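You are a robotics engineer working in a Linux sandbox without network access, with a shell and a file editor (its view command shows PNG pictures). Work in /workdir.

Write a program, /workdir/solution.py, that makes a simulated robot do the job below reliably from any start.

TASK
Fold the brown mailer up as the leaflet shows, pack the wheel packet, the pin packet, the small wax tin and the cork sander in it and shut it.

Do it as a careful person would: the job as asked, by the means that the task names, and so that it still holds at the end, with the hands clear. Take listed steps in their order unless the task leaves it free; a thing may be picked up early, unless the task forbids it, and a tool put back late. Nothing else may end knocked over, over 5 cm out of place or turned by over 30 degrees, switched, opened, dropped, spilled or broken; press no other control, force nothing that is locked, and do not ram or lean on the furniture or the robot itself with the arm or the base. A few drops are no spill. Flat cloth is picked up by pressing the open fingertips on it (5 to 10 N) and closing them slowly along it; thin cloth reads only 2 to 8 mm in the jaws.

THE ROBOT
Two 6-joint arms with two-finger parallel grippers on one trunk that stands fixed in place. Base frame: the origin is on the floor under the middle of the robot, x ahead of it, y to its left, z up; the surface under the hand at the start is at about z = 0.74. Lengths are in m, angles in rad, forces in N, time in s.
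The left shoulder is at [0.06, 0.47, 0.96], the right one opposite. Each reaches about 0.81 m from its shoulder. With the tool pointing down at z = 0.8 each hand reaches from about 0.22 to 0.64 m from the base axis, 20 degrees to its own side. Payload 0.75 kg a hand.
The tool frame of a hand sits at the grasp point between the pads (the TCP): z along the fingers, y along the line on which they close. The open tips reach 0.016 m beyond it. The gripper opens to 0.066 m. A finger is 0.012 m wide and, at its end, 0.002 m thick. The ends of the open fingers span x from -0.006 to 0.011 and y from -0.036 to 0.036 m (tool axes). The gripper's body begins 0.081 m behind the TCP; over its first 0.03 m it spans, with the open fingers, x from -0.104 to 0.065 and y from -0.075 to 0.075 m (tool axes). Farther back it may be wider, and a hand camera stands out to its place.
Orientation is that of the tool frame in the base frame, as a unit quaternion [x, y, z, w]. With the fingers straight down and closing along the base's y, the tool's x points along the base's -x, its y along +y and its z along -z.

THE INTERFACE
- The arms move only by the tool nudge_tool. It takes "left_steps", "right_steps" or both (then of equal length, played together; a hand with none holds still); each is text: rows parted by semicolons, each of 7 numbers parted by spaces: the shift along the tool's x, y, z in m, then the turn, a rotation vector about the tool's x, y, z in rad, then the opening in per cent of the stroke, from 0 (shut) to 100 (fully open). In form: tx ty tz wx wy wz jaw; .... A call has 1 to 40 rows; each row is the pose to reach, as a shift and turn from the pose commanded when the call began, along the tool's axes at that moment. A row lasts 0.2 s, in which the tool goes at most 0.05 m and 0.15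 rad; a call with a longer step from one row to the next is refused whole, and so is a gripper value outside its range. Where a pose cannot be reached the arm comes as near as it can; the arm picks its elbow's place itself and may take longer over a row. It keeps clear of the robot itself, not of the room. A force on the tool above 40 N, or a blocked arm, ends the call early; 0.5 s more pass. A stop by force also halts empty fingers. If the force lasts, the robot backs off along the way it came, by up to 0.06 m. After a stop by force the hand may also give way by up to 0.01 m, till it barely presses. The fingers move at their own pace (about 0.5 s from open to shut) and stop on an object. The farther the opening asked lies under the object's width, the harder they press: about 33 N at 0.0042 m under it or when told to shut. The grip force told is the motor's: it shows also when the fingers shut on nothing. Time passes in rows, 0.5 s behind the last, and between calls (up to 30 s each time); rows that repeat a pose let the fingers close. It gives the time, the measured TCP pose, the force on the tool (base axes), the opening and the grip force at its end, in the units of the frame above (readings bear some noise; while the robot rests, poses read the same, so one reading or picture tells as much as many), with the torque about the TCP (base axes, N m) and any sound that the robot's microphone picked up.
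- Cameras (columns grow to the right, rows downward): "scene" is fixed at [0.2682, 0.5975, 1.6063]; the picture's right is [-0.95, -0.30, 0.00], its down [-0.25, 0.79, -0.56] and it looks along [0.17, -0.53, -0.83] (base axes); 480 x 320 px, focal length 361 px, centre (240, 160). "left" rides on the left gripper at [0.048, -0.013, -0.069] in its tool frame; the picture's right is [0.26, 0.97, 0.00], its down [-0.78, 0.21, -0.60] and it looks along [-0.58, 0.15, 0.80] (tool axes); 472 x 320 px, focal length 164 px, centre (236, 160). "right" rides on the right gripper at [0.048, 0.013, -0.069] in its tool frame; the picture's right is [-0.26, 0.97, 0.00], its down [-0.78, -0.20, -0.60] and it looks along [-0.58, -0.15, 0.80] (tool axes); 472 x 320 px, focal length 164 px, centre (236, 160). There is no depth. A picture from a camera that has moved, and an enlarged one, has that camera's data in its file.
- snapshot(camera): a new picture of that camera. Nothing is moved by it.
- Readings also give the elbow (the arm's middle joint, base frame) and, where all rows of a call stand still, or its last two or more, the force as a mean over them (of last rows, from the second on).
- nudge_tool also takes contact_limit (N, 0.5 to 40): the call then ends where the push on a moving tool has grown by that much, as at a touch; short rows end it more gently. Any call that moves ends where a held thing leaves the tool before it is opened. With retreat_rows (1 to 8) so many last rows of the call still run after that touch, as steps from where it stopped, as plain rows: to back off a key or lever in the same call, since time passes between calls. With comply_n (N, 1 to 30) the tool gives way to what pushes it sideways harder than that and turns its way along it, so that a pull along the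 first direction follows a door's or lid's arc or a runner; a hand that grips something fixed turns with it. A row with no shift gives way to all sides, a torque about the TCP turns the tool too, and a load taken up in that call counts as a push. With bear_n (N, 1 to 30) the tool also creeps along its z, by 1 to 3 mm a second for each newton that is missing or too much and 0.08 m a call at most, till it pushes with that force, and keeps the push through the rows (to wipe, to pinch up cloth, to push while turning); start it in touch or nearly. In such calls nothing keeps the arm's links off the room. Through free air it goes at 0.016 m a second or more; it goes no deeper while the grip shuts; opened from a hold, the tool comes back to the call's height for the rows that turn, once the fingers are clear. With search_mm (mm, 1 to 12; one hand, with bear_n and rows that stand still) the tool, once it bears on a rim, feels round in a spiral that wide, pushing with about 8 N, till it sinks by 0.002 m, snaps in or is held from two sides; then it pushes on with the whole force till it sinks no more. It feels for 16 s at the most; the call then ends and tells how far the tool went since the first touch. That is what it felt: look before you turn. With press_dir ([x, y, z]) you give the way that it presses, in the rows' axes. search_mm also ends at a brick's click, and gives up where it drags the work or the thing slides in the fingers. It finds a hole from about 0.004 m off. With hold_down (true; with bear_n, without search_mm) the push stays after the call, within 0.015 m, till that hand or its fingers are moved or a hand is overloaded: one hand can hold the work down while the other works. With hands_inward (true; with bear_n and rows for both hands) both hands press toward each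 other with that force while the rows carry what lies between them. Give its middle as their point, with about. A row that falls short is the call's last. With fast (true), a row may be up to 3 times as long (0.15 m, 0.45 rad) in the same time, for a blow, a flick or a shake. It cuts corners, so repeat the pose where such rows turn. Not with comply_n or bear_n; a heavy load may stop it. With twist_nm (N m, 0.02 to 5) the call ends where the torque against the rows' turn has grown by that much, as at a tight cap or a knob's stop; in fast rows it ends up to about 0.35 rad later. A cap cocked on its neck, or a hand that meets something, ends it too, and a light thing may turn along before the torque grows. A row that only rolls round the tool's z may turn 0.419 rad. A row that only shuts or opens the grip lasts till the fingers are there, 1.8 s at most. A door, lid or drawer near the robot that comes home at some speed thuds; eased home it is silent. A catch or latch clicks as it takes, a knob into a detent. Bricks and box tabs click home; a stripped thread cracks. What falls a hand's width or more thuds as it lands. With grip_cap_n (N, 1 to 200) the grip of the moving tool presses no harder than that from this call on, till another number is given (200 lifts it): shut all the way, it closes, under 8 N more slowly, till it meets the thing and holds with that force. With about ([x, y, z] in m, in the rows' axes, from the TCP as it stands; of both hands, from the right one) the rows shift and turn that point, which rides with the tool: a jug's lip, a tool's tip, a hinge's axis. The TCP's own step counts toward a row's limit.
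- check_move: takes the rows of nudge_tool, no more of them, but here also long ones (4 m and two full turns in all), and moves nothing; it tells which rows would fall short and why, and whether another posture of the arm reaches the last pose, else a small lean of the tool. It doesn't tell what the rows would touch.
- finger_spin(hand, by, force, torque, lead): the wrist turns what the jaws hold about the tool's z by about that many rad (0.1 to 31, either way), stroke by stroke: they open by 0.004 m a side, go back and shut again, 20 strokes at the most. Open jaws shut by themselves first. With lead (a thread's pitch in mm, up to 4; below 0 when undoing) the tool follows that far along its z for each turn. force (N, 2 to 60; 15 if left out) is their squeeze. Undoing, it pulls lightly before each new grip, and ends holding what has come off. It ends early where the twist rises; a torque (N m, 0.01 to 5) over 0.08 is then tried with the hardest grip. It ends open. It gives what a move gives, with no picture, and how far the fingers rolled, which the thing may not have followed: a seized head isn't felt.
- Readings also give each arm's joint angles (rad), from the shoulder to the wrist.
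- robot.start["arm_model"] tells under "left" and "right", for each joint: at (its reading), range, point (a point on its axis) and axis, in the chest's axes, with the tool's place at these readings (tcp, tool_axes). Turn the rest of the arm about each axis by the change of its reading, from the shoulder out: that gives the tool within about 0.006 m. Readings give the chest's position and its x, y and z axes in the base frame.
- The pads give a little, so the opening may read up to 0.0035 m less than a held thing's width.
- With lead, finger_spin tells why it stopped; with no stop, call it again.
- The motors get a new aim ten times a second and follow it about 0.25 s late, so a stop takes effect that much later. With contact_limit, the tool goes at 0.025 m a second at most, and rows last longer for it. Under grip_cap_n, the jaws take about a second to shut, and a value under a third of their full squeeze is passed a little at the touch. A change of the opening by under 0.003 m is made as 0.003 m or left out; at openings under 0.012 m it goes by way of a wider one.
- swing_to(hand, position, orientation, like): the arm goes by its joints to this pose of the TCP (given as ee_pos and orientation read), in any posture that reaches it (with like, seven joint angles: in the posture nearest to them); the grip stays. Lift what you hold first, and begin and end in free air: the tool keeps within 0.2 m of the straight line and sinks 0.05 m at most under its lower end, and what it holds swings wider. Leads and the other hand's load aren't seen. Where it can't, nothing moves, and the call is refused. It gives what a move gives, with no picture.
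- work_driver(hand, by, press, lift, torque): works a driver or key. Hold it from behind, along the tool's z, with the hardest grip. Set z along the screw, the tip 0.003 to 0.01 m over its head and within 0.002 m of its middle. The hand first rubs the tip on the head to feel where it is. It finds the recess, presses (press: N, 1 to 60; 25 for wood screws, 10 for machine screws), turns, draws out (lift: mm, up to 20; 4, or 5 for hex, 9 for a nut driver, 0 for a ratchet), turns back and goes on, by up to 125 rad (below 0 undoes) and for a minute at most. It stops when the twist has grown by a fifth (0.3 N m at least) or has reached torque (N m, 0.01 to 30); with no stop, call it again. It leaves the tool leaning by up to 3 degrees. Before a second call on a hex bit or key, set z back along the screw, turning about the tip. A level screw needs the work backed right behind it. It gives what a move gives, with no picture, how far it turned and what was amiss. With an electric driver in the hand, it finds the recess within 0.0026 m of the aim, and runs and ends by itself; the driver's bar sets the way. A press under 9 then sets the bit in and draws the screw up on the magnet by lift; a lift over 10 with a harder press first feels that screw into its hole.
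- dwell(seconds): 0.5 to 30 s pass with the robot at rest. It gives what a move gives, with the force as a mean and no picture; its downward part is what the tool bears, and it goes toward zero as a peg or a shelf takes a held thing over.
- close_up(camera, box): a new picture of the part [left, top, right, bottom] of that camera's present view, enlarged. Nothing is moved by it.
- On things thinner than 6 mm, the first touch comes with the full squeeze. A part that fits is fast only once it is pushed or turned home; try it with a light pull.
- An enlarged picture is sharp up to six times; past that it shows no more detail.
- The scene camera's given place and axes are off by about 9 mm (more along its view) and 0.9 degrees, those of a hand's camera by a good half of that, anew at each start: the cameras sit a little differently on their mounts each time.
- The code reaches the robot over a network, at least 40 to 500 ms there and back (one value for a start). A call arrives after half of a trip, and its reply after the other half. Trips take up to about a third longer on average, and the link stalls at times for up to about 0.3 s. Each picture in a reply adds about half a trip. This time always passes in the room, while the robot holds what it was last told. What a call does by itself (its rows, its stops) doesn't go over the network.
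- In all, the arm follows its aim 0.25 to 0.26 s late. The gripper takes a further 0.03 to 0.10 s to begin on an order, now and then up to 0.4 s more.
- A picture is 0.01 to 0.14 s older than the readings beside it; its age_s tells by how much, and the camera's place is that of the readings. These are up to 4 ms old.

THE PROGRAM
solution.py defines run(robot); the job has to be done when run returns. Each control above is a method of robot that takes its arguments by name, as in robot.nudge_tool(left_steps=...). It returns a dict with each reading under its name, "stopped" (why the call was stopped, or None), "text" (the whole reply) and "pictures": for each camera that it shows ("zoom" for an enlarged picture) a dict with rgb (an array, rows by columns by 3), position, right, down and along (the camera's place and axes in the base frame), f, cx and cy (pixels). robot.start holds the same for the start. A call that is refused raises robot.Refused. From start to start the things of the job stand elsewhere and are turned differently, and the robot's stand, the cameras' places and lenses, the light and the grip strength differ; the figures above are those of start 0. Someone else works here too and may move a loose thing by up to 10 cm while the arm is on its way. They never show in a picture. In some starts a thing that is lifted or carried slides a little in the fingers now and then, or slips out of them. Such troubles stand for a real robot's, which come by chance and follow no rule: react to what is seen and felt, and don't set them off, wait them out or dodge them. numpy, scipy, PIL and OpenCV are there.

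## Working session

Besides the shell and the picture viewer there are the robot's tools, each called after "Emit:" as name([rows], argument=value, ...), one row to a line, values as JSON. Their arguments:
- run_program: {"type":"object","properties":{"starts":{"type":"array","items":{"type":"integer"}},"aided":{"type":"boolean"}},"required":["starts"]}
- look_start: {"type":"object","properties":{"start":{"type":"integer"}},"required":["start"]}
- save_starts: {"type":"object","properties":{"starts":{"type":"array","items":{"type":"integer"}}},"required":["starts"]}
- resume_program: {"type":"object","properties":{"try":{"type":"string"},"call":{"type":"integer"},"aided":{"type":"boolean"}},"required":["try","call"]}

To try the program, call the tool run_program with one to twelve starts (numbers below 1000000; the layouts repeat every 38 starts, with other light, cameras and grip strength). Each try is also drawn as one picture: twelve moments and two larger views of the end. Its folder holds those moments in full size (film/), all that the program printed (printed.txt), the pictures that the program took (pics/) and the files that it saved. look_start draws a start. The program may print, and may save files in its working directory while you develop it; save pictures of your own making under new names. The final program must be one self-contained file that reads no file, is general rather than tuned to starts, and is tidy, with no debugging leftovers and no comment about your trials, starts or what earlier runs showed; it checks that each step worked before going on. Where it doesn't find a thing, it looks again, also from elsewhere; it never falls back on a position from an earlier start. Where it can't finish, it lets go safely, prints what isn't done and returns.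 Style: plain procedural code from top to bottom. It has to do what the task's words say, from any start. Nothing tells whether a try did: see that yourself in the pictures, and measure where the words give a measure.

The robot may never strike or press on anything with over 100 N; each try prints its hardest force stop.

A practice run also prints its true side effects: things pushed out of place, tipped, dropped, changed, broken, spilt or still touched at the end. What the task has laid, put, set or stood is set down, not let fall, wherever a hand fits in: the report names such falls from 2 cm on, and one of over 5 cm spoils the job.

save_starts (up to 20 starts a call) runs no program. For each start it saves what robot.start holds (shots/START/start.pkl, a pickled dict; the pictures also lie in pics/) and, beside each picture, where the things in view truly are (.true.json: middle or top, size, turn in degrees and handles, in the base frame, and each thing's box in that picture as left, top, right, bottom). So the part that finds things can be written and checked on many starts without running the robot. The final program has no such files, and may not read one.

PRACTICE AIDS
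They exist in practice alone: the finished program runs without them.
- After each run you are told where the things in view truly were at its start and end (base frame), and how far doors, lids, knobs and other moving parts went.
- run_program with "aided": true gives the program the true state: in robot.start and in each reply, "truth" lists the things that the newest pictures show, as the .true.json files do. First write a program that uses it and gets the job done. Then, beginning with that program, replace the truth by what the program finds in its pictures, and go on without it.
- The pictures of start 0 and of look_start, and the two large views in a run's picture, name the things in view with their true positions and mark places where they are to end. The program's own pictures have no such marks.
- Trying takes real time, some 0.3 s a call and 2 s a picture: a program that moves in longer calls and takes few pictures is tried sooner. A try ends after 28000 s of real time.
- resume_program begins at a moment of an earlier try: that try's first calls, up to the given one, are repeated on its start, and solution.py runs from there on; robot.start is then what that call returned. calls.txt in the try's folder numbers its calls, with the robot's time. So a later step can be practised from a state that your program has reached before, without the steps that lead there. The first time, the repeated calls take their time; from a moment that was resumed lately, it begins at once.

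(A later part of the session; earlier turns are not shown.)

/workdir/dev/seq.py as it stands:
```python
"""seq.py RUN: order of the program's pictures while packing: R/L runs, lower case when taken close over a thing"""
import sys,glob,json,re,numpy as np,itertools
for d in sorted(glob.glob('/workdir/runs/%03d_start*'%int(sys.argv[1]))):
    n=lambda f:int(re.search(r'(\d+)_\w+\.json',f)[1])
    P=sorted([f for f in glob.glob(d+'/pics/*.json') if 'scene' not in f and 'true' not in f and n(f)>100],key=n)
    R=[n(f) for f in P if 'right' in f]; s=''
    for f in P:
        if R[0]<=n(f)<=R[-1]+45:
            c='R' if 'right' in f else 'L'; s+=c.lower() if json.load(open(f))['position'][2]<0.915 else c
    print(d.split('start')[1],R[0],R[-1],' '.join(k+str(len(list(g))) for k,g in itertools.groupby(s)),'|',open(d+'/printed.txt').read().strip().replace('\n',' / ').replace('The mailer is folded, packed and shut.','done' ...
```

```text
truly, at the start (base frame, m): brown mailer middle [0.373, 0.141, 0.741], turned -51.0 degrees; wheel packet middle [0.473, -0.156, 0.765], turned -6.0 degrees; brown mailer inside top [0.376, 0.143, 0.743], turned -51.0 degrees; pin packet middle [0.471, -0.228, 0.765], turned 7.0 degrees; small wax tin middle [0.379, -0.156, 0.765], turned -90.0 degrees; cork sander middle [0.379, -0.228, 0.765], turned -12.0 degrees; goods board middle [0.425, -0.19, 0.748], turned -90.0 degrees; brown mailer front wall middle [0.307, 0.088, 0.741], turned to 0.0 degrees (shut 90.0, open 0.0); brown mailer right front ear middle [0.379, -0.002, 0.741], turned to -0.0 degrees (shut 90.0, open 0.0); brown mailer right outer wall middle [0.45, 0.045, 0.741], turned to -0.0 degrees (shut 90.0, open 0.0); brown mailer right wall top middle [0.47, 0.02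, 0.741], turned to 0.0 degrees (shut 90.0, open 0.0); brown mailer left front ear middle [0.236, 0.178, 0.741], turned to -0.0 degrees (shut 90.0, open 0.0); brown mailer back wall middle [0.44, 0.194, 0.741], turned to -0.0 degrees (shut 90.0, open 0.0); brown mailer right inner wall middle [0.49, -0.005, 0.741], turned to 0.0 degrees (shut 90.0, open 0.0); brown mailer left outer wall middle [0.297, 0.236, 0.741], turned to -0.0 degrees (shut 90.0, open 0.0); brown mailer right back ear middle [0.511, 0.104, 0.741], turned to 0.0 degrees (shut 90.0, open 0.0)
truly, at the end (base frame, m): goods board middle [0.425, -0.19, 0.748], turned -90.0 degrees; brown mailer left wall top middle [0.402, 0.321, 0.799], turned to 93.1 degrees (shut 90.0, open 0.0); brown mailer left inner wall middle [0.402, 0.317, 0.771], turned to 86.2 degrees (shut 90.0, open 0.0); brown mailer lid middle [0.412, 0.231, 0.797], turned to 91.5 degrees (shut 90.0, open 0.0); brown mailer front wall middle [0.355, 0.225, 0.77], turned to 89.3 degrees (shut 90.0, open 0.0); brown mailer back wall middle [0.467, 0.237, 0.771], turned to 91.0 degrees (shut 90.0, open 0.0)
truly, parts that move: brown mailer front wall turns from 90 (shut) to 0 (open) degrees: 0 at the start, 0 to 155.7 on the way, 89.3 at the end; brown mailer right front ear turns from 90 (shut) to 0 (open) degrees: -0 at the start, -28.3 to 118.7 on the way, 89.5 at the end; brown mailer right outer wall turns from 90 (shut) to 0 (open) degrees: -0 at the start, -3.1 to 90.4 on the way, 89.5 at the end; brown mailer right wall top turns from 90 (shut) to 0 (open) degrees: 0 at the start, -0.5 to 99.1 on the way, 94.8 at the end; brown mailer left front ear turns from 90 (shut) to 0 (open) degrees: -0 at the start, -56.3 to 147.2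 on the way, 89.5 at the end; brown mailer back wall turns from 90 (shut) to 0 (open) degrees: -0 at the start, -0.1 to 154 on the way, 91 at the end; brown mailer right inner wall turns from 90 (shut) to 0 (open) degrees: 0 at the start, -0.2 to 110.4 on the way, 84.5 at the end; brown mailer left outer wall turns from 90 (shut) to 0 (open) degrees: -0 at the start, -0.3 to 90.4 on the way, 89.5 at the end
The mailer is folded, packed and shut.

start 1064: the program ran to its end; ended at 2386 s after 1567 calls; force stops 0; side effects: none; picture: runs/094_start1064/film.png
truly, at the start (base frame, m): brown mailer middle [0.326, 0.183, 0.741], turned -122.0 degrees; wheel packet middle [0.379, -0.19, 0.765], turned -167.0 degrees; brown mailer inside top [0.329, 0.181, 0.743], turned -122.0 degrees; pin packet middle [0.358, -0.121, 0.765], turned -154.0 degrees; small wax tin middle [0.468, -0.16, 0.765], turned 109.0 degrees; cork sander middle [0.445, -0.092, 0.765], turned -173.0 degrees; brown mailer back wall middle [0.399, 0.138, 0.741], turned to -0.0 degrees (shut 90.0, open 0.0); brown mailer lid middle [0.47, 0.095, 0.741], turned to -0.0 degrees (shut 90.0, open 0.0); brown mailer right back ear middle [0.338, 0.041, 0.741], turned to 0.0 degrees (shut 90.0, open 0.0); brown mailer left back ear middle [0.458, 0.237, 0.741], turned to 0.0 degrees (shut 90.0, open 0.0); brown mailer right lid wing middle [0.417, 0.006, 0.741], turned to 0.0 degrees (shut 90.0, open 0.0); goods board middle [0.413, -0.142, 0.748], turned 109.0 degrees; brown mailer left lid wing middle [0.525, 0.182, 0.741], turned to 0.0 degrees (shut 90.0, open 0.0); brown mailer right outer wall middle [0.262, 0.079, 0.741], turned to -0.0 degrees (shut 90.0, open 0.0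); brown mailer left outer wall middle [0.39, 0.288, 0.741], turned to -0.0 degrees (shut 90.0, open 0.0); brown mailer tuck flap middle [0.539, 0.053, 0.741], turned to -0.0 degrees (shut 90.0, open 0.0)
truly, at the end (base frame, m): brown mailer middle [0.385, 0.348, 0.741], turned 76.0 degrees; wheel packet middle [0.379, -0.19, 0.765], turned -167.0 degrees; brown mailer inside top [0.381, 0.349, 0.743], turned 76.0 degrees; pin packet middle [0.35, 0.328, 0.752], turned -103.0 degrees; small wax tin middle [0.37, 0.387, 0.752], turned -176.0 degrees; cork sander middle [0.445, -0.092, 0.765], turned -173.0 degrees; brown mailer right lid wing middle [0.354, 0.462, 0.855], turned to 0.6 degrees (shut 90.0, open 0.0); brown mailer tuck flap middle [0.329, 0.362, 0.935], turned to 0.0 degrees (shut 90.0, open 0.0); brown mailer right wall top middle [0.407, 0.436, 0.8], turned to 88.2 degrees (shut 90.0, open 0.0); brown mailer lid middle [0.33, 0.362, 0.854], turned to 0.3 degrees (shut 90.0, open 0.0); brown mailer right outer wall middle [0.407, 0.439, 0.771], turned to 89.5 degrees (shut 90.0, open 0.0); goods board middle [0.413, -0.142, 0.748], turned 109.0 degrees; brown mailer back wall middle [0.33, 0.361, 0.771], turned to 89.5 degrees (shut 90.0, open 0.0); brown mailer left lid wing middle [0.305, 0.261, 0.855], turned to 0.0 degrees (shut 90.0, open 0.0); brown mailer front wall middle [0.44, 0.335, 0.77], turned to 89.7 degrees (shut 90.0, open 0.0); brown mailer left wall top middle [0.364, 0.26, 0.799], turned to 93.7 degrees (shut 90.0, open 0.0)
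truly, parts that move: brown mailer back wall turns from 90 (shut) to 0 (open) degrees: -0 at the start, -0.1 to 154.3 on the way, 89.5 at the end; brown mailer lid turns from 90 (shut) to 0 (open) degrees: -0 at the start, -0 to 0.8 on the way, 0.3 at the end; brown mailer right back ear turns from 90 (shut) to 0 (open) degrees: 0 at the start, -23.1 to 155.5 on the way, 89.5 at the end; brown mailer left back ear turns from 90 (shut) to 0 (open) degrees: 0 at the start, -55.3 to 147 on the way, 89.5 at the end; brown mailer right lid wing turns from 90 (shut) to 0 (open) degrees: 0 at the start, 0 to 0.7 on the way, 0.6 at the end; brown mailer left lid wing turns from 90 (shut) to 0 (open) degrees: 0 at the start, -0.8 to 0.4 on the way, 0 at the end; brown mailer right outer wall turns from 90 (shut) to 0 (open) degrees: -0 at the start, -2.8 to 90.4 on the way, 89.5 at the end; brown mailer left outer wall turns from 90 (shut) to 0 (open) degrees: -0 at the start, -0 to 90.4 on the way, 89.5 at the end
Trouble: the wheel packet would not go in
Trouble: the wheel packet would not go in
Trouble: the wheel packet would not go in
Trouble: the wheel packet would not go in
Trouble: the wheel packet would not go in
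Not done: pack the wheel packet; pack the cork sander; bring the mailer back; fold the right wing; turn the mailer back; fold the left wing; fold the flap; shut the lid

start 1065: the program ran to its end; ended at 2608 s after 1160 calls; force stops 0; side effects: none; picture: runs/094_start1065/film.png
truly, at the start (base frame, m): brown mailer middle [0.31, 0.213, 0.741], turned -89.0 degrees; wheel packet middle [0.297, -0.123, 0.765], turned 180.0 degrees; brown mailer inside top [0.314, 0.214, 0.743], turned -89.0 degrees; pin packet middle [0.291, -0.051, 0.765], turned -167.0 degrees; small wax tin middle [0.39, -0.113, 0.765], turned 96.0 degrees; cork sander middle [0.383, -0.041, 0.765], turned 174.0 degrees; goods board middle [0.341, -0.084, 0.748], turned 96.0 degrees; brown mailer right inner wall middle [0.314, 0.027, 0.741], turned to 0.0 degrees (shut 90.0, open 0.0); brown mailer right wall top middle [0.314, 0.059, 0.741], turned to 0.0 degrees (shut 90.0, open 0.0); brown mailer right outer wall middle [0.313, 0.091, 0.741], turned to -0.0 degrees (shut 90.0, open 0.0); brown mailer right back ear middle [0.397, 0.101, 0.741], turned to 0.0 degrees (shut 90.0, open 0.0); brown mailer right front ear middle [0.229, 0.097, 0.741], turned to -0.0 degrees (shut 90.0, open 0.0); brown mailer right lid wing middle [0.483, 0.114, 0.741], turned to 0.0 degrees (shut 90.0, open 0.0); brown mailer back wall middle [0.396, 0.215, 0.741], turned to -0.0 degrees (shut 90.0, open 0.0); brown mailer left outer wall middle [0.308, 0.336, 0.741], turned to -0.0 degrees (shut 90.0, open 0.0); brown mailer left back ear middle [0.392, 0.33, 0.741], turned to 0.0 degrees (shut 90.0, open 0.0)
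truly, at the end (base frame, m): brown mailer left wall top middle [0.4, 0.313, 0.799], turned to 92.0 degrees (shut 90.0, open 0.0); goods board middle [0.341, -0.084, 0.748], turned 96.0 degrees; brown mailer left outer wall middle [0.4, 0.317, 0.771], turned to 89.5 degrees (shut 90.0, open 0.0); brown mailer left inner wall middle [0.401, 0.309, 0.771], turned to 87.3 degrees (shut 90.0, open 0.0); brown mailer left lid wing middle [0.402, 0.305, 0.776], turned to 90.8 degrees (shut 90.0, open 0.0); brown mailer lid middle [0.413, 0.224, 0.797], turned to 91.5 degrees (shut 90.0, open 0.0); brown mailer front wall middle [0.356, 0.216, 0.77], turned to 89.3 degrees (shut 90.0, open 0.0); brown mailer back wall middle [0.468, 0.232, 0.771], turned to 90.9 degrees (shut 90.0, open 0.0)
truly, parts that move: brown mailer right inner wall turns from 90 (shut) to 0 (open) degrees: 0 at the start, -0.1 to 110.4 on the way, 84.9 at the end; brown mailer right wall top turns from 90 (shut) to 0 (open) degrees: 0 at the start, -0.5 to 99.4 on the way, 94.4 at the end; brown mailer right outer wall turns from 90 (shut) to 0 (open) degrees: -0 at the start, -2.7 to 90.4 on the way, 89.6 at the end; brown mailer right back ear turns from 90 (shut) to 0 (open) degrees: 0 at the start, -23.9 to 155.3 on the way, 89.5 at the end; brown mailer right front ear turns from 90 (shut) to 0 (open) degrees: -0 at the start, -57.3 to 118.9 on the way, 89.5 at the end; brown mailer right lid wing turns from 90 (shut) to 0 (open) degrees: 0 at the start, 0 to 154.3 on the way, 89.4 at the end; brown mailer back wall turns from 90 (shut) to 0 (open) degrees: -0 at the start, -0 to 154.1 on the way, 90.9 at the end; brown mailer left outer wall turns from 90 (shut) to 0 (open) degrees: -0 at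 the start, -0 to 90.4 on the way, 89.5 at the end
The mailer is folded, packed and shut.

start 1066: the program ran to its end; ended at 2608 s after 1163 calls; force stops 0; side effects: none; picture: runs/094_start1066/film.png
truly, at the start (base frame, m): brown mailer middle [0.264, 0.288, 0.741], turned -111.0 degrees; wheel packet middle [0.329, -0.045, 0.765], turned 69.0 degrees; brown mailer inside top [0.268, 0.286, 0.743], turned -111.0 degrees; pin packet middle [0.398, -0.065, 0.765], turned 82.0 degrees; small wax tin middle [0.305, -0.135, 0.765], turned -15.0 degrees; cork sander middle [0.374, -0.154, 0.765], turned 63.0 degrees; goods board middle [0.349, -0.1, 0.748], turned -15.0 degrees; brown mailer back wall middle [0.344, 0.256, 0.741], turned to -0.0 degrees (shut 90.0, open 0.0); brown mailer lid middle [0.422, 0.226, 0.741], turned to -0.0 degrees (shut 90.0, open 0.0); brown mailer right lid wing middle [0.385, 0.129, 0.741], turned to 0.0 degrees (shut 90.0, open 0.0); brown mailer right back ear middle [0.3, 0.15, 0.741], turned to 0.0 degrees (shut 90.0, open 0.0); brown mailer tuck flap middle [0.496, 0.196, 0.741], turned to -0.0 degrees (shut 90.0, open 0.0); brown mailer left lid wing middle [0.46, 0.322, 0.741], turned to 0.0 degrees (shut 90.0, open 0.0); brown mailer right outer wall middle [0.219, 0.174, 0.741], turned to -0.0 degrees (shut 90.0, open 0.0); brown mailer left back ear middle [0.384, 0.364, 0.741], turned to 0.0 degrees (shut 90.0, open 0.0); brown mailer right wall top middle [0.207, 0.143, 0.741], turned to 0.0 degrees (shut 90.0, open 0.0)
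truly, at the end (base frame, m): brown mailer left wall top middle [0.398, 0.314, 0.799], turned to 92.9 degrees (shut 90.0, open 0.0); goods board middle [0.349, -0.1, 0.748], turned -15.0 degrees; brown mailer left inner wall middle [0.399, 0.31, 0.771], turned to 86.3 degrees (shut 90.0, open 0.0); brown mailer lid middle [0.406, 0.224, 0.797], turned to 91.3 degrees (shut 90.0, open 0.0); brown mailer front wall middle [0.349, 0.219, 0.77], turned to 89.3 degrees (shut 90.0, open 0.0); brown mailer tuck flap middle [0.352, 0.219, 0.769], turned to 88.2 degrees (shut 90.0, open 0.0); brown mailer back wall middle [0.461, 0.228, 0.771], turned to 91.1 degrees (shut 90.0, open 0.0)
truly, parts that move: brown mailer back wall turns from 90 (shut) to 0 (open) degrees: -0 at the start, -0.3 to 153.9 on the way, 91.1 at the end; brown mailer lid turns from 90 (shut) to 0 (open) degrees: -0 at the start, -9.6 to 91.5 on the way, 91.3 at the end; brown mailer right lid wing turns from 90 (shut) to 0 (open) degrees: 0 at the start, 0 to 154.3 on the way, 91.2 at the end; brown mailer right back ear turns from 90 (shut) to 0 (open) degrees: 0 at the start, -23.5 to 159.3 on the way, 89.5 at the end; brown mailer tuck flap turns from 90 (shut) to 0 (open) degrees: -0 at the start, -1.5 to 119.6 on the way, 88.2 at the end; brown mailer left lid wing turns from 90 (shut) to 0 (open) degrees: 0 at the start, -0.2 to 157.4 on the way, 90.7 at the end; brown mailer right outer wall turns from 90 (shut) to 0 (open) degrees: -0 at the start, -3.9 to 90.4 on the way, 89.6 at the end; brown mailer left back ear turns from 90 (shut) to 0 (open) degrees: 0 at the start, -53.3 to 148.2 on the way, 89.5 at the end
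The mailer is folded, packed and shut.

start 1067: the program ran to its end; ended at 2323 s after 1165 calls; force stops 0; side effects: none; picture: runs/094_start1067/film.png
truly, at the start (base frame, m): brown mailer middle [0.342, 0.143, 0.741], turned -102.0 degrees; wheel packet middle [0.367, -0.193, 0.765], turned 121.0 degrees; brown mailer inside top [0.346, 0.142, 0.743], turned -102.0 degrees; pin packet middle [0.425, -0.151, 0.765], turned 134.0 degrees; small wax tin middle [0.424, -0.268, 0.765], turned 37.0 degrees; cork sander middle [0.481, -0.224, 0.765], turned 115.0 degrees; goods board middle [0.423, -0.211, 0.748], turned 37.0 degrees; brown mailer right outer wall middle [0.317, 0.023, 0.741], turned to -0.0 degrees (shut 90.0, open 0.0); brown mailer right back ear middle [0.401, 0.013, 0.741], turned to 0.0 degrees (shut 90.0, open 0.0); brown mailer right wall top middle [0.311, -0.009, 0.741], turned to 0.0 degrees (shut 90.0, open 0.0); brown mailer back wall middle [0.426, 0.126, 0.741], turned to -0.0 degrees (shut 90.0, open 0.0); brown mailer right front ear middle [0.236, 0.048, 0.741], turned to -0.0 degrees (shut 90.0, open 0.0); brown mailer right inner wall middle [0.304, -0.04, 0.741], turned to 0.0 degrees (shut 90.0, open 0.0); brown mailer front wall middle [0.259, 0.16, 0.741], turned to 0.0 degrees (shut 90.0, open 0.0); brown mailer right lid wing middle [0.488, 0.007, 0.741], turned to 0.0 degrees (shut 90.0, open 0.0); brown mailer lid middle [0.508, 0.108, 0.741], turned to -0.0 degrees (shut 90.0, open 0.0)
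truly, at the end (base frame, m): goods board middle [0.423, -0.211, 0.748], turned 37.0 degrees; brown mailer left wall top middle [0.4, 0.323, 0.799], turned to 92.3 degrees (shut 90.0, open 0.0); brown mailer left outer wall middle [0.4, 0.327, 0.771], turned to 89.5 degrees (shut 90.0, open 0.0); brown mailer left inner wall middle [0.4, 0.32, 0.771], turned to 87.0 degrees (shut 90.0, open 0.0); brown mailer left lid wing middle [0.401, 0.315, 0.776], turned to 91.9 degrees (shut 90.0, open 0.0); brown mailer lid middle [0.41, 0.234, 0.797], turned to 91.5 degrees (shut 90.0, open 0.0); brown mailer front wall middle [0.353, 0.227, 0.77], turned to 89.3 degrees (shut 90.0, open 0.0); brown mailer back wall middle [0.465, 0.24, 0.771], turned to 90.9 degrees (shut 90.0, open 0.0)
truly, parts that move: brown mailer right outer wall turns from 90 (shut) to 0 (open) degrees: -0 at the start, -2.9 to 90.4 on the way, 89.5 at the end; brown mailer right back ear turns from 90 (shut) to 0 (open) degrees: 0 at the start, -22.7 to 156.1 on the way, 89.5 at the end; brown mailer right wall top turns from 90 (shut) to 0 (open) degrees: 0 at the start, -0.5 to 99.3 on the way, 88.9 at the end; brown mailer back wall turns from 90 (shut) to 0 (open) degrees: -0 at the start, -0.2 to 153.8 on the way, 90.9 at the end; brown mailer right front ear turns from 90 (shut) to 0 (open) degrees: -0 at the start, -57.2 to 118.6 on the way, 89.5 at the end; brown mailer right inner wall turns from 90 (shut) to 0 (open) degrees: 0 at the start, 0 to 110.9 on the way, 90.4 at the end; brown mailer front wall turns from 90 (shut) to 0 (open) degrees: 0 at the start, -0.1 to 156.1 on the way, 89.3 at the end; brown mailer right lid wing turns from 90 (shut) to 0 (open) degrees: 0 at the start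, 0 to 153 on the way, 89.1 at the end
The mailer is folded, packed and shut.

start 1068: the program ran to its end; ended at 2073 s after 1146 calls; force stops 0; side effects: none; picture: runs/094_start1068/film.png
truly, at the start (base frame, m): brown mailer middle [0.312, 0.186, 0.741], turned -65.0 degrees; wheel packet middle [0.342, -0.158, 0.765], turned 75.0 degrees; brown mailer inside top [0.315, 0.188, 0.743], turned -65.0 degrees; pin packet middle [0.413, -0.172, 0.765], turned 88.0 degrees; small wax tin middle [0.327, -0.251, 0.765], turned -9.0 degrees; cork sander middle [0.398, -0.262, 0.765], turned 69.0 degrees; brown mailer right outer wall middle [0.364, 0.076, 0.741], turned to -0.0 degrees (shut 90.0, open 0.0); brown mailer right wall top middle [0.378, 0.046, 0.741], turned to 0.0 degrees (shut 90.0, open 0.0); brown mailer right front ear middle [0.285, 0.047, 0.741], turned to -0.0 degrees (shut 90.0, open 0.0); brown mailer right back ear middle [0.437, 0.119, 0.741], turned to 0.0 degrees (shut 90.0, open 0.0); brown mailer right inner wall middle [0.392, 0.018, 0.741], turned to 0.0 degrees (shut 90.0, open 0.0); brown mailer front wall middle [0.235, 0.15, 0.741], turned to 0.0 degrees (shut 90.0, open 0.0); brown mailer back wall middle [0.389, 0.223, 0.741], turned to -0.0 degrees (shut 90.0, open 0.0); goods board middle [0.368, -0.211, 0.748], turned -9.0 degrees; brown mailer right lid wing middle [0.51, 0.166, 0.741], turned to 0.0 degrees (shut 90.0, open 0.0); brown mailer lid middle [0.465, 0.259, 0.741], turned to -0.0 degrees (shut 90.0, open 0.0)
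truly, at the end (base frame, m): goods board middle [0.368, -0.211, 0.748], turned -9.0 degrees; brown mailer left wall top middle [0.403, 0.323, 0.799], turned to 93.0 degrees (shut 90.0, open 0.0); brown mailer left outer wall middle [0.403, 0.327, 0.771], turned to 89.5 degrees (shut 90.0, open 0.0); brown mailer left inner wall middle [0.403, 0.319, 0.771], turned to 86.3 degrees (shut 90.0, open 0.0); brown mailer left lid wing middle [0.405, 0.315, 0.776], turned to 91.1 degrees (shut 90.0, open 0.0); brown mailer lid middle [0.415, 0.234, 0.797], turned to 91.5 degrees (shut 90.0, open 0.0); brown mailer front wall middle [0.358, 0.227, 0.77], turned to 89.3 degrees (shut 90.0, open 0.0); brown mailer back wall middle [0.47, 0.24, 0.771], turned to 91.0 degrees (shut 90.0, open 0.0)
truly, parts that move: brown mailer right outer wall turns from 90 (shut) to 0 (open) degrees: -0 at the start, -3.8 to 90.4 on the way, 89.5 at the end; brown mailer right wall top turns from 90 (shut) to 0 (open) degrees: 0 at the start, -0.5 to 98.5 on the way, 87.4 at the end; brown mailer right front ear turns from 90 (shut) to 0 (open) degrees: -0 at the start, -57.4 to 118.7 on the way, 89.5 at the end; brown mailer right back ear turns from 90 (shut) to 0 (open) degrees: 0 at the start, -20.4 to 164.7 on the way, 89.5 at the end; brown mailer right inner wall turns from 90 (shut) to 0 (open) degrees: 0 at the start, 0 to 110 on the way, 91.9 at the end; brown mailer front wall turns from 90 (shut) to 0 (open) degrees: 0 at the start, 0 to 156.3 on the way, 89.3 at the end; brown mailer back wall turns from 90 (shut) to 0 (open) degrees: -0 at the start, -0.2 to 153.1 on the way, 91 at the end; brown mailer right lid wing turns from 90 (shut) to 0 (open) degrees: 0 at the start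, 0 to 153.7 on the way, 88.8 at the end
The mailer is folded, packed and shut.

start 1069: the program ran to its end; ended at 2423 s after 1166 calls; force stops 0; side effects: none; picture: runs/094_start1069/film.png
truly, at the start (base frame, m): brown mailer middle [0.366, 0.113, 0.741], turned -123.0 degrees; wheel packet middle [0.474, -0.147, 0.765], turned -8.0 degrees; brown mailer inside top [0.369, 0.11, 0.743], turned -123.0 degrees; pin packet middle [0.47, -0.219, 0.765], turned 5.0 degrees; small wax tin middle [0.38, -0.144, 0.765], turned -92.0 degrees; cork sander middle [0.378, -0.216, 0.765], turned -14.0 degrees; brown mailer right outer wall middle [0.3, 0.009, 0.741], turned to -0.0 degrees (shut 90.0, open 0.0); brown mailer front wall middle [0.294, 0.159, 0.741], turned to 0.0 degrees (shut 90.0, open 0.0); brown mailer back wall middle [0.438, 0.066, 0.741], turned to -0.0 degrees (shut 90.0, open 0.0); brown mailer right front ear middle [0.233, 0.061, 0.741], turned to -0.0 degrees (shut 90.0, open 0.0); brown mailer right back ear middle [0.374, -0.03, 0.741], turned to 0.0 degrees (shut 90.0, open 0.0); brown mailer right wall top middle [0.282, -0.018, 0.741], turned to 0.0 degrees (shut 90.0, open 0.0); brown mailer right inner wall middle [0.265, -0.044, 0.741], turned to 0.0 degrees (shut 90.0, open 0.0); brown mailer left outer wall middle [0.432, 0.216, 0.741], turned to -0.0 degrees (shut 90.0, open 0.0); goods board middle [0.425, -0.18, 0.748], turned -92.0 degrees; brown mailer left front ear middle [0.357, 0.255, 0.741], turned to -0.0 degrees (shut 90.0, open 0.0)
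truly, at the end (base frame, m): goods board middle [0.425, -0.18, 0.748], turned -92.0 degrees; brown mailer left wall top middle [0.394, 0.319, 0.799], turned to 92.0 degrees (shut 90.0, open 0.0); brown mailer left inner wall middle [0.395, 0.315, 0.771], turned to 87.3 degrees (shut 90.0, open 0.0); brown mailer lid middle [0.404, 0.229, 0.797], turned to 91.3 degrees (shut 90.0, open 0.0); brown mailer front wall middle [0.347, 0.223, 0.77], turned to 89.3 degrees (shut 90.0, open 0.0); brown mailer back wall middle [0.459, 0.235, 0.771], turned to 91.1 degrees (shut 90.0, open 0.0)
truly, parts that move: brown mailer right outer wall turns from 90 (shut) to 0 (open) degrees: -0 at the start, -2.8 to 90.4 on the way, 89.5 at the end; brown mailer front wall turns from 90 (shut) to 0 (open) degrees: 0 at the start, -0.9 to 155.6 on the way, 89.3 at the end; brown mailer back wall turns from 90 (shut) to 0 (open) degrees: -0 at the start, -0.1 to 154.5 on the way, 91.1 at the end; brown mailer right front ear turns from 90 (shut) to 0 (open) degrees: -0 at the start, -27.9 to 116.9 on the way, 89.5 at the end; brown mailer right back ear turns from 90 (shut) to 0 (open) degrees: 0 at the start, -24.2 to 159 on the way, 89.5 at the end; brown mailer right wall top turns from 90 (shut) to 0 (open) degrees: 0 at the start, -0.4 to 98.4 on the way, 93.7 at the end; brown mailer right inner wall turns from 90 (shut) to 0 (open) degrees: 0 at the start, 0 to 103.5 on the way, 85.6 at the end; brown mailer left outer wall turns from 90 (shut) to 0 (open) degrees: -0 at the start, -0 to 90.4 on the way, 89.5 at the end
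The mailer is folded, packed and shut.

start 1070: the program ran to its end; ended at 2335 s after 1153 calls; force stops 0; side effects: none; picture: runs/094_start1070/film.png
truly, at the start (base frame, m): brown mailer middle [0.368, 0.283, 0.741], turned -81.0 degrees; wheel packet middle [0.338, -0.078, 0.765], turned 104.0 degrees; brown mailer inside top [0.372, 0.284, 0.743], turned -81.0 degrees; pin packet middle [0.407, -0.055, 0.765], turned 117.0 degrees; small wax tin middle [0.371, -0.166, 0.765], turned 20.0 degrees; cork sander middle [0.439, -0.141, 0.765], turned 98.0 degrees; goods board middle [0.387, -0.111, 0.748], turned 20.0 degrees; brown mailer back wall middle [0.453, 0.296, 0.741], turned to -0.0 degrees (shut 90.0, open 0.0); brown mailer right inner wall middle [0.398, 0.099, 0.741], turned to 0.0 degrees (shut 90.0, open 0.0); brown mailer left back ear middle [0.434, 0.41, 0.741], turned to 0.0 degrees (shut 90.0, open 0.0); brown mailer left outer wall middle [0.349, 0.404, 0.741], turned to -0.0 degrees (shut 90.0, open 0.0); brown mailer right wall top middle [0.393, 0.13, 0.741], turned to 0.0 degrees (shut 90.0, open 0.0); brown mailer lid middle [0.536, 0.309, 0.741], turned to -0.0 degrees (shut 90.0, open 0.0); brown mailer front wall middle [0.284, 0.27, 0.741], turned to 0.0 degrees (shut 90.0, open 0.0); brown mailer right back ear middle [0.469, 0.183, 0.741], turned to 0.0 degrees (shut 90.0, open 0.0); brown mailer left wall top middle [0.344, 0.436, 0.741], turned to 0.0 degrees (shut 90.0, open 0.0)
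truly, at the end (base frame, m): goods board middle [0.387, -0.111, 0.748], turned 20.0 degrees; brown mailer left wall top middle [0.41, 0.313, 0.799], turned to 93.0 degrees (shut 90.0, open 0.0); brown mailer left outer wall middle [0.41, 0.316, 0.771], turned to 89.5 degrees (shut 90.0, open 0.0); brown mailer left inner wall middle [0.41, 0.309, 0.771], turned to 86.3 degrees (shut 90.0, open 0.0); brown mailer left lid wing middle [0.411, 0.304, 0.776], turned to 90.4 degrees (shut 90.0, open 0.0); brown mailer lid middle [0.419, 0.223, 0.797], turned to 91.5 degrees (shut 90.0, open 0.0); brown mailer front wall middle [0.361, 0.218, 0.77], turned to 89.3 degrees (shut 90.0, open 0.0); brown mailer back wall middle [0.474, 0.228, 0.771], turned to 90.9 degrees (shut 90.0, open 0.0)
truly, parts that move: brown mailer back wall turns from 90 (shut) to 0 (open) degrees: -0 at the start, -0.6 to 153.6 on the way, 90.9 at the end; brown mailer right inner wall turns from 90 (shut) to 0 (open) degrees: 0 at the start, -0.1 to 110.8 on the way, 88.4 at the end; brown mailer left back ear turns from 90 (shut) to 0 (open) degrees: 0 at the start, -54 to 145.3 on the way, 89.5 at the end; brown mailer left outer wall turns from 90 (shut) to 0 (open) degrees: -0 at the start, -0.2 to 90.4 on the way, 89.5 at the end; brown mailer right wall top turns from 90 (shut) to 0 (open) degrees: 0 at the start, -0.5 to 99.3 on the way, 90.9 at the end; brown mailer lid turns from 90 (shut) to 0 (open) degrees: -0 at the start, -9.4 to 91.5 on the way, 91.5 at the end; brown mailer front wall turns from 90 (shut) to 0 (open) degrees: 0 at the start, -0.2 to 157 on the way, 89.3 at the end; brown mailer right back ear turns from 90 (shut) to 0 (open) degrees: 0 at the start, -22.3 to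 159.7 on the way, 89.5 at the end
The mailer is folded, packed and shut.

start 1071: the program ran to its end; ended at 2209 s after 1182 calls; force stops 0; side effects: none; picture: runs/094_start1071/film.png
truly, at the start (base frame, m): brown mailer middle [0.469, 0.289, 0.741], turned -88.0 degrees; wheel packet middle [0.523, -0.006, 0.765], turned -6.0 degrees; brown mailer inside top [0.473, 0.289, 0.743], turned -88.0 degrees; pin packet middle [0.521, -0.078, 0.765], turned 7.0 degrees; small wax tin middle [0.429, -0.006, 0.765], turned -90.0 degrees; cork sander middle [0.429, -0.078, 0.765], turned -12.0 degrees; brown mailer front wall middle [0.384, 0.286, 0.741], turned to 0.0 degrees (shut 90.0, open 0.0); brown mailer left front ear middle [0.38, 0.4, 0.741], turned to -0.0 degrees (shut 90.0, open 0.0); brown mailer left outer wall middle [0.464, 0.412, 0.741], turned to -0.0 degrees (shut 90.0, open 0.0); brown mailer back wall middle [0.555, 0.293, 0.741], turned to -0.0 degrees (shut 90.0, open 0.0); brown mailer right front ear middle [0.39, 0.171, 0.741], turned to -0.0 degrees (shut 90.0, open 0.0); brown mailer right outer wall middle [0.474, 0.167, 0.741], turned to -0.0 degrees (shut 90.0, open 0.0); brown mailer left wall top middle [0.463, 0.444, 0.741], turned to 0.0 degrees (shut 90.0, open 0.0); brown mailer left back ear middle [0.549, 0.407, 0.741], turned to 0.0 degrees (shut 90.0, open 0.0); brown mailer right wall top middle [0.476, 0.134, 0.741], turned to 0.0 degrees (shut 90.0, open 0.0); brown mailer left inner wall middle [0.462, 0.476, 0.741], turned to 0.0 degrees (shut 90.0, open 0.0)
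truly, at the end (base frame, m): brown mailer left wall top middle [0.405, 0.312, 0.799], turned to 93.2 degrees (shut 90.0, open 0.0); brown mailer left inner wall middle [0.405, 0.309, 0.771], turned to 86.0 degrees (shut 90.0, open 0.0); goods board middle [0.475, -0.04, 0.748], turned -90.0 degrees; brown mailer lid middle [0.412, 0.222, 0.797], turned to 91.5 degrees (shut 90.0, open 0.0); brown mailer front wall middle [0.355, 0.218, 0.77], turned to 89.3 degrees (shut 90.0, open 0.0); brown mailer tuck flap middle [0.358, 0.218, 0.769], turned to 88.1 degrees (shut 90.0, open 0.0); brown mailer back wall middle [0.467, 0.226, 0.771], turned to 90.9 degrees (shut 90.0, open 0.0)
truly, parts that move: brown mailer front wall turns from 90 (shut) to 0 (open) degrees: 0 at the start, 0 to 155.7 on the way, 89.3 at the end; brown mailer left front ear turns from 90 (shut) to 0 (open) degrees: -0 at the start, -56.2 to 147.5 on the way, 89.5 at the end; brown mailer left outer wall turns from 90 (shut) to 0 (open) degrees: -0 at the start, -0 to 90.4 on the way, 89.5 at the end; brown mailer back wall turns from 90 (shut) to 0 (open) degrees: -0 at the start, -0.5 to 154.1 on the way, 90.9 at the end; brown mailer right front ear turns from 90 (shut) to 0 (open) degrees: -0 at the start, -55.7 to 117.6 on the way, 89.5 at the end; brown mailer right outer wall turns from 90 (shut) to 0 (open) degrees: -0 at the start, -3.3 to 90.4 on the way, 89.5 at the end; brown mailer left wall top turns from 90 (shut) to 0 (open) degrees: 0 at the start, -0.3 to 95.1 on the way, 93.2 at the end; brown mailer left back ear turns from 90 (shut) to 0 (open) degrees: 0 at the start, -54.8 to 144.2 on the way, 89.5 at the end
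The mailer is folded, packed and shut.
```

```bash
cd /workdir; python3 dev/seq.py 94 | cut -c1-260 | grep -E "1064|1063"; cat src/pack.py
```

```text
1063 686 961 R7 r2 L3 l2 L5 R7 r1 R4 r2 L3 l2 L5 R7 r2 L3 l2 L5 R7 r2 L3 l2 L3 | done
1064 683 1629 R7 r2 L3 l2 L5 R7 r2 L3 l2 L5 R7 r1 R4 r1 R4 r1 R4 r1 R4 r1 R4 r1 R4 r1 R4 r1 R4 r1 L3 R4 r1 R4 r1 R4 r1 R4 r1 R4 r1 R4 r1 R4 r1 R4 r1 R4 r1 L3 R4 r1 R4 r1 R4 r1 R4 r1 R4 r1 R4 r1 R4 r1 R4 r1 R4 r1 L3 R4 r1 R4 r1 R4 r1 R4 r1 R4 r1 R4 r1 R4 r1 R4 
# ---------------------------------------------------------------- packing

SPOTS = {  # where each thing goes in the mailer, and the tilt that keeps the hand off the lid
    'small wax tin': (34, 24, 28), 'pin packet': (-26, 27, 28),
    'wheel packet': (-29.5, -18, 4), 'cork sander': (31.5, -17, 4)}


def bare_share(views, middle, radii):
    """How much of some rings round middle shows the bare table."""
    rings = np.array([(r * np.cos(a), r * np.sin(a), 0) for r in radii for a in np.arange(0, 6.28, 0.2)])
    return bare(views, middle + rings).mean()


def locate(views, name, middle, radius):
    """The score, place and heading of the thing's best match, at the height of what it lies on."""
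    top = TABLE + GOODS[name][2] / 1000
    planes = [np.array([*middle[:2], top + z]) for z in (0, BOARD)]
    _, place, yaw = best_of(match_thing(views, name, at, radius, range(0, 180, 10), 2) for at in planes)
    if in_mailer(place):
        levels = [CARD / 1000, LAYER]
    else:
        levels = [0 if bare_share(views, place, [0.04]) > 0.55 else BOARD]
    planes = [np.array([*place[:2], top + z]) for z in levels]
    return best_of(match_thing(views, name, at, 10, yaw + np.arange(-9, 10, 1.5), 1) for at in planes)


def spot_thing(name, middle, wide, turned):
    """Look for a thing round middle from three sides, widely or closely; gives its place and heading, or None."""
    h = 'left' if middle[1] > 0.05 else 'right'
    radius, distance, least = (WIDE, 0.32, 0.2) if wide else (120, 0.23, 0.35)
    park(OTHER[h])
    ways = [yawed(turn + turned) @ (middle - shoulder(h)) for turn in (0, 80, -80)]
    views = [view for way in ways for view in gaze(h, middle, way, 20, distance)]
    if not views:
        return None
    length, width, height = sorted(GOODS[name], reverse=True)
    lies, matches = [((length, width, height), 1)], []
    if name in THINGS and length != width and not wide:
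        lies.append(((length, height, width), 0.8))  # it may have toppled onto its side
    for size, trust in lies:
        GOODS[name] = size
        score, place, yaw = locate(views, name, middle, radius)
        matches.append((score * trust, place, yaw, size))
    score, place, yaw, GOODS[name] = best_of(matches)
    rival = {'cork sander': 'small wax tin', 'small wax tin': 'cork sander'}.get(name)
    if score < least or rival and match_thing(views, rival, place, 14, range(0, 180, 10), 1)[0] > score:
        return None
    return place, yaw


def find_thing(name):
    """Look where the thing was last, or else all over the table."""
    for turned in (0, 35):
        for part in (None, (0.4, -0.13), (0.38, 0.15), (0.4, -0.3), (0.38, 0.33), (0.4, -0.05)):
            rough = spot_thing(name, np.array([*part, TABLE]), True, turned) if part else THINGS.get(name)
            found = rough and spot_thing(name, rough[0], False, turned)
            if found:
                THINGS[name] = found
                return
    raise Trouble('the %s was not found' % name)


def grip_point(name):
    return THINGS[name][0] - UP * (GOODS[name][2] - 9) / 1000


def askew(name):
    """By how many degrees the thing is turned against the mailer."""
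    return 0 if GOODS[name][0] == GOODS[name][1] else (THINGS[name][1] - BOX['yaw'] + 90) % 180 - 90


def route(h, name, R0, ahead, P1, R1, width):
    """The poses that carry a thing from where it lies by way of ahead to P1, or None if the arm can't do that."""
    P0, turn = grip_point(name), turn_of(R1 @ R0.T)
    start = np.array([*P0[:2], max(ahead[2], P0[2] + 0.02)])
    aloft = [(start + (ahead - start) * s, rotv(turn * s) @ R0) for s in np.linspace(0, 1, 25)]
    points = [(P0, R0), *aloft, (P1, R1)]
    if not all(easy(h, *point) for point in [(P0 - R0[:, 2] * 0.05, R0), *points, (P1 - R1[:, 2] * 0.08, R1)]):
        return None
    if room(h, reading_for(h, P0, R0), min(66, width + 14), surroundings(h, name)) < 0.001:
        return None
    return [(*point, 0) for point in points]


def route_in(name):
    """How the left hand can put the thing into the mailer: gripped end to end, which will be along the mailer."""
    (u, v, tilt), (length, width, _) = SPOTS[name], GOODS[name]
    R1 = frame(leaning(D(0, 1, 0), tilt), D(1, 0, 0))
    under = [GOODS[other][2] for other in THINGS
             if other != name and within(top_face(other), (u, v), (length / 2, width / 2 - 2)).any()]
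    ahead, P1 = W(u, min(v - 25 * (tilt > 10), 0), 82), W(u, v, CARD + max(under, default=0) + 8.5)
    turn = askew(name)
    for turn in (0, 40, -40, 80, -80) if length == width else (turn, turn - 180 * np.sign(turn)):
        points = route('left', name, yawed(turn) @ R1, ahead, P1, R1, length)
        if points:
            return points, length
    return None


def route_over(name):
    """How the right hand can bring the thing to a bare place that the left hand reaches."""
    views = gaze('right', np.array([0.37, 0.1, TABLE]), np.array([0.5, 1, 0]), 30, 0.28)
    spots = [np.array([x, y, TABLE]) for y in (0.12, 0.14, 0.1, 0.16) for x in (0.35, 0.33, 0.37, 0.31, 0.39, 0.41)]
    spots = [spot for spot in spots if views and bare_share(views, spot, [0.015, 0.03, 0.045]) > 0.97]
    (length, width, _), yaw = GOODS[name], THINGS[name][1]
    tilts, closings, leans, askews = (10, 20, 0, 30, 40), (90, -90, 0, 180), (90, -90), (0, 180, 30, 210, -30, 150)
    for tilt, closing, spot, lean, turn in product(tilts, closings, spots, leans, askews):
        R0 = frame(leaning(yawed(yaw + closing + lean)[:, 0], tilt), yawed(yaw + closing)[:, 0])
        R1, gripped = yawed(BOX['yaw'] + turn - yaw) @ R0, width if closing % 180 else length
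        if easy('right', spot, R1):
            points = route('right', name, R0, spot + UP * 0.053, spot + UP * 0.0085, R1, gripped)
            if points:
                return points, gripped
    return None


def reach_round(h, name, P, R, width):
    """Lower the open fingers round the thing; tells whether it still lay where it was found and they got beside it."""
    place, yaw = THINGS[name]
    travel(h, P - R[:, 2] * 0.05, R, min(66, width + 20))
    for short, spare, step in ((0.02, 20, 0.015), (0, 14, 0.008)):
        score, seen, _ = match_thing([snapshot(h)], name, place, 30, yaw + np.arange(-6, 7, 3), 1)
        if score < 0.2 or np.linalg.norm(seen - place) > 0.007:
            return False
        free = S[h]['f'][2]
        go(h, P - R[:, 2] * short, jaw=min(66, width + spare), step=step, learn=True)
    if tip(h)[2] > P[2] + 0.004 and S[h]['f'][2] > free + 6:  # a fingertip has landed on it
        return False
    go(h, P)
    return True


def move_thing(h, name, points, width):
    """Pick the thing up, carry it through the points and set it down; give up if it has moved or if it slips out."""
    (P, R, _), yaw = points[0], THINGS[name][1]
    park(OTHER[h])
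    if not reach_round(h, name, P, R, width):
        go(h, P - R[:, 2] * 0.05, step=0.015)
        return
    if abs(grip(h, 0, 18) - width + 1.5) < 4 and follow(h, points[1:-1], 0.02, holding=True):
        follow(h, points[-1:], 0.008, holding=True)
    P1, R1 = aim(h)
    top = points[-1][0][2] + (GOODS[name][2] - 9) / 1000
    THINGS[name] = np.array([*P1[:2], top]), yaw + np.degrees(turn_of(R1 @ R.T)[2])
    grip(h, min(66, width + 6), 18)
    away(h, -R1[:, 2] * 0.08)


def make_way():
    """Slide the mailer off a thing that lies too close to it."""
    c, B = box_frame()
    packed = [name for name in THINGS if in_mailer(THINGS[name][0])]
    move_mailer(1, (0.41, 0.42, 75) if BOX['y'] < 0.38 else (0.42, 0.34, 75))
    turn = box_frame()[1] @ B.T
    for name in packed:
        place, yaw = THINGS[name]
        THINGS[name] = W(0, 0, 0) + turn @ (place - c), yaw + np.degrees(turn_of(turn)[2])


def pack(name):
    """Move the thing, by way of the right hand if need be, till it is seen lying in the mailer."""
    for tries in range(9):
        find_thing(name)
        place, way_in = THINGS[name][0], route_in(name)
        tidy = within(place, SPOTS[name][:2], (14, 10)) and abs(askew(name)) < 15
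        if in_mailer(place) and (tidy or tries > 4 or not way_in):
            return
        way_over = None if way_in else route_over(name)
        if way_in:
            move_thing('left', name, *way_in)
            look()
        elif way_over:
            move_thing('right', name, *way_over)
        else:
            make_way()
    raise Trouble('the %s would not go in' % name)
```

```bash
cd /workdir && cat src/goods.py; ls runs/094_start1064/pics | grep png | sort -n | awk -F_ '$1>850' | tr '\n' ' ' | sed 's/.png//g; s/_left/L/g; s/_right/R/g' | cut -c1-900
```

```text
# ---------------------------------------------------------------- finding the goods

GOODS = {  # length, width and height as they lie, in mm
    'small wax tin': (40, 40, 17), 'pin packet': (56, 22, 18),
    'wheel packet': (52, 36, 18), 'cork sander': (48, 26, 18)}
THINGS = {}  # for each that has been found: the middle of its top face, and its heading
BOARD, LAYER = 0.016, 0.021  # how high the goods board is, and a layer of goods in the mailer
WIDE = 200  # how far a wide search reaches, in mm


def within(X, middle, reach):
    """Which of the points X lie within reach (mm along u and v) of a place in the mailer's frame."""
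    return (np.abs((X - W(*middle, 0)) @ box_frame()[1] * 1000)[..., :2] < reach).all(-1)


def in_mailer(X):
    return within(X, (0, 0), (78, 50))


def top_face(name):
    place, yaw = THINGS[name]
    grid = np.stack(np.meshgrid(*[np.linspace(-0.5, 0.5, 7)] * 2, [0]), -1).reshape(-1, 3)
    return place + grid * GOODS[name] / 1000 @ yawed(yaw).T


def plan(views, name, X, grain):
    """The views laid onto the level grid X: edges' doubled directions (as complex numbers) and the thing's colour."""
    edges, colour, count = 0, 0, 0
    for view in views:
        px = project(view, X).astype(np.float32)
        rgb = cv2.remap(view['rgb'], px[..., 0], px[..., 1], cv2.INTER_LINEAR)
        shown = cv2.erode(cv2.remap(view['table'], px[..., 0], px[..., 1], cv2.INTER_NEAREST), np.ones((3, 3)))
        down, across = np.gradient(np.sqrt(rgb), grain, axis=(0, 1))
        slope = across + 1j * down
        edges = edges + shown * (slope ** 2).sum(2) / ((np.abs(slope) ** 2).sum(2) + 0.3 ** 2)
        r, g, b = np.log(rgb + 10).transpose(2, 0, 1)
        blue, red, tan = b - g, r - g - np.abs(g - b), np.minimum(g - b, 2 * (r - g) + 0.3)
        like = {'wheel packet': blue, 'pin packet': red}.get(name, tan)
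        colour, count = colour + shown * np.clip(like / 0.3, 0, 1), count + shown
    count = np.maximum(count, len(views) / 2)
    return edges / count, np.float32(colour / count)


def match_thing(views, name, middle, radius, yaws, grain):
    """The best match of the thing's top face in the level plane through middle: its score, place and heading."""
    steps = np.arange(-radius - 34, radius + 34.1, grain) / 1000
    X = middle + np.stack(np.broadcast_arrays(steps[None], steps[:, None], 0), -1)
    edges, colour = plan(views, name, X, grain)
    allowed = (np.abs(X - middle).max(-1) <= radius / 1000) & (X[..., 0] > S['edge']) & (X[..., 0] < 0.6)
    if radius == WIDE:
        allowed &= ~in_mailer(X)
    length, width, _ = GOODS[name]
    grid = np.arange(-int(34 / grain), int(34 / grain) + 1) * grain
    best, pale = (0, middle, yaws[0]), 0.7 if len(views) == 1 else 0.65  # in glare or upside down it shows no colour
    for yaw in yaws if length != width else [0]:
        z = (grid[None] + 1j * grid[:, None]) * np.exp(-1j * np.radians(yaw))
        a, b = np.abs(z.real) - length / 2, np.abs(z.imag) - width / 2
        if length == width:
            out, normal = np.abs(z) - 18.5, z ** 2 / (np.abs(z) ** 2 + 1e-9)
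        else:
            out, normal = np.maximum(a, b), np.sign(a - b)
        normal = normal * np.exp(2j * np.radians(yaw))
        score = np.clip(cv2.filter2D(colour, -1, (out < -3) / (out < -3).sum()) / 0.35, pale, 1) * allowed
        for side in ((a > b) & (z.real > 0), (a > b) & (z.real < 0), (a <= b) & (z.imag > 0), (a <= b) & (z.imag < 0)):
            rim = side * np.exp(-(out / max(1, grain)) ** 2)
            kernel = rim * normal / rim.sum()
            fit = sum(cv2.filter2D(np.float32(part(edges)), -1, part(kernel)) for part in (np.real, np.imag))
            score = score * np.clip(fit + 0.05, 0, 1) ** 0.25
        if score.max() > best[0]:
            best = score.max(), X[np.unravel_index(score.argmax(), score.shape)], yaw
    return best


853R 856R 859R 863R 866R 869R 872R 875R 880R 883R 886R 889R 892R 896R 899R 902R 905R 908R 912R 915R 918R 921R 924R 928R 931R 934R 937R 940R 944R 948R 951R 954R 957R 961R 964R 967R 970R 973R 977R 980R 983R 986R 989R 996L 999L 1002L 1008R 1011R 1014R 1017R 1020R 1024R 1027R 1030R 1033R 1036R 1040R 1043R 1046R 1049R 1052R 1056R 1059R 1062R 1065R 1068R 1072R 1075R 1078R 1082R 1085R 1089R 1092R 1095R 1098R 1101R 1105R 1108R 1111R 1114R 1117R 1121R 1124R 1127R 1130R 1133R 1137R 1140R 1143R 1146R 1149R 1156L 1160L 1163L 1168R 1171R 1174R 1177R 1180R 1184R 1187R 1190R 1193R 1196R 1200R 1203R 1206R 1209R 1212R 1216R 1219R 1222R 1226R 1229R 1233R 1236R 1239R 1242R 1245R 1249R 1252R 1255R 1258R 1261R 1265R 1268R 1271R 1274R 1277R 1281R 1284R 1287R 1290R 1293R 1297R 1300R 1303R 1306R 1309R 1317L 1320L 1323L 1328R 1331R 1334R 1337R 1340R 1344R 1347R 1350R 1353R 1356R 1360R 1363R 1366R 1369R 1372R 137
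```

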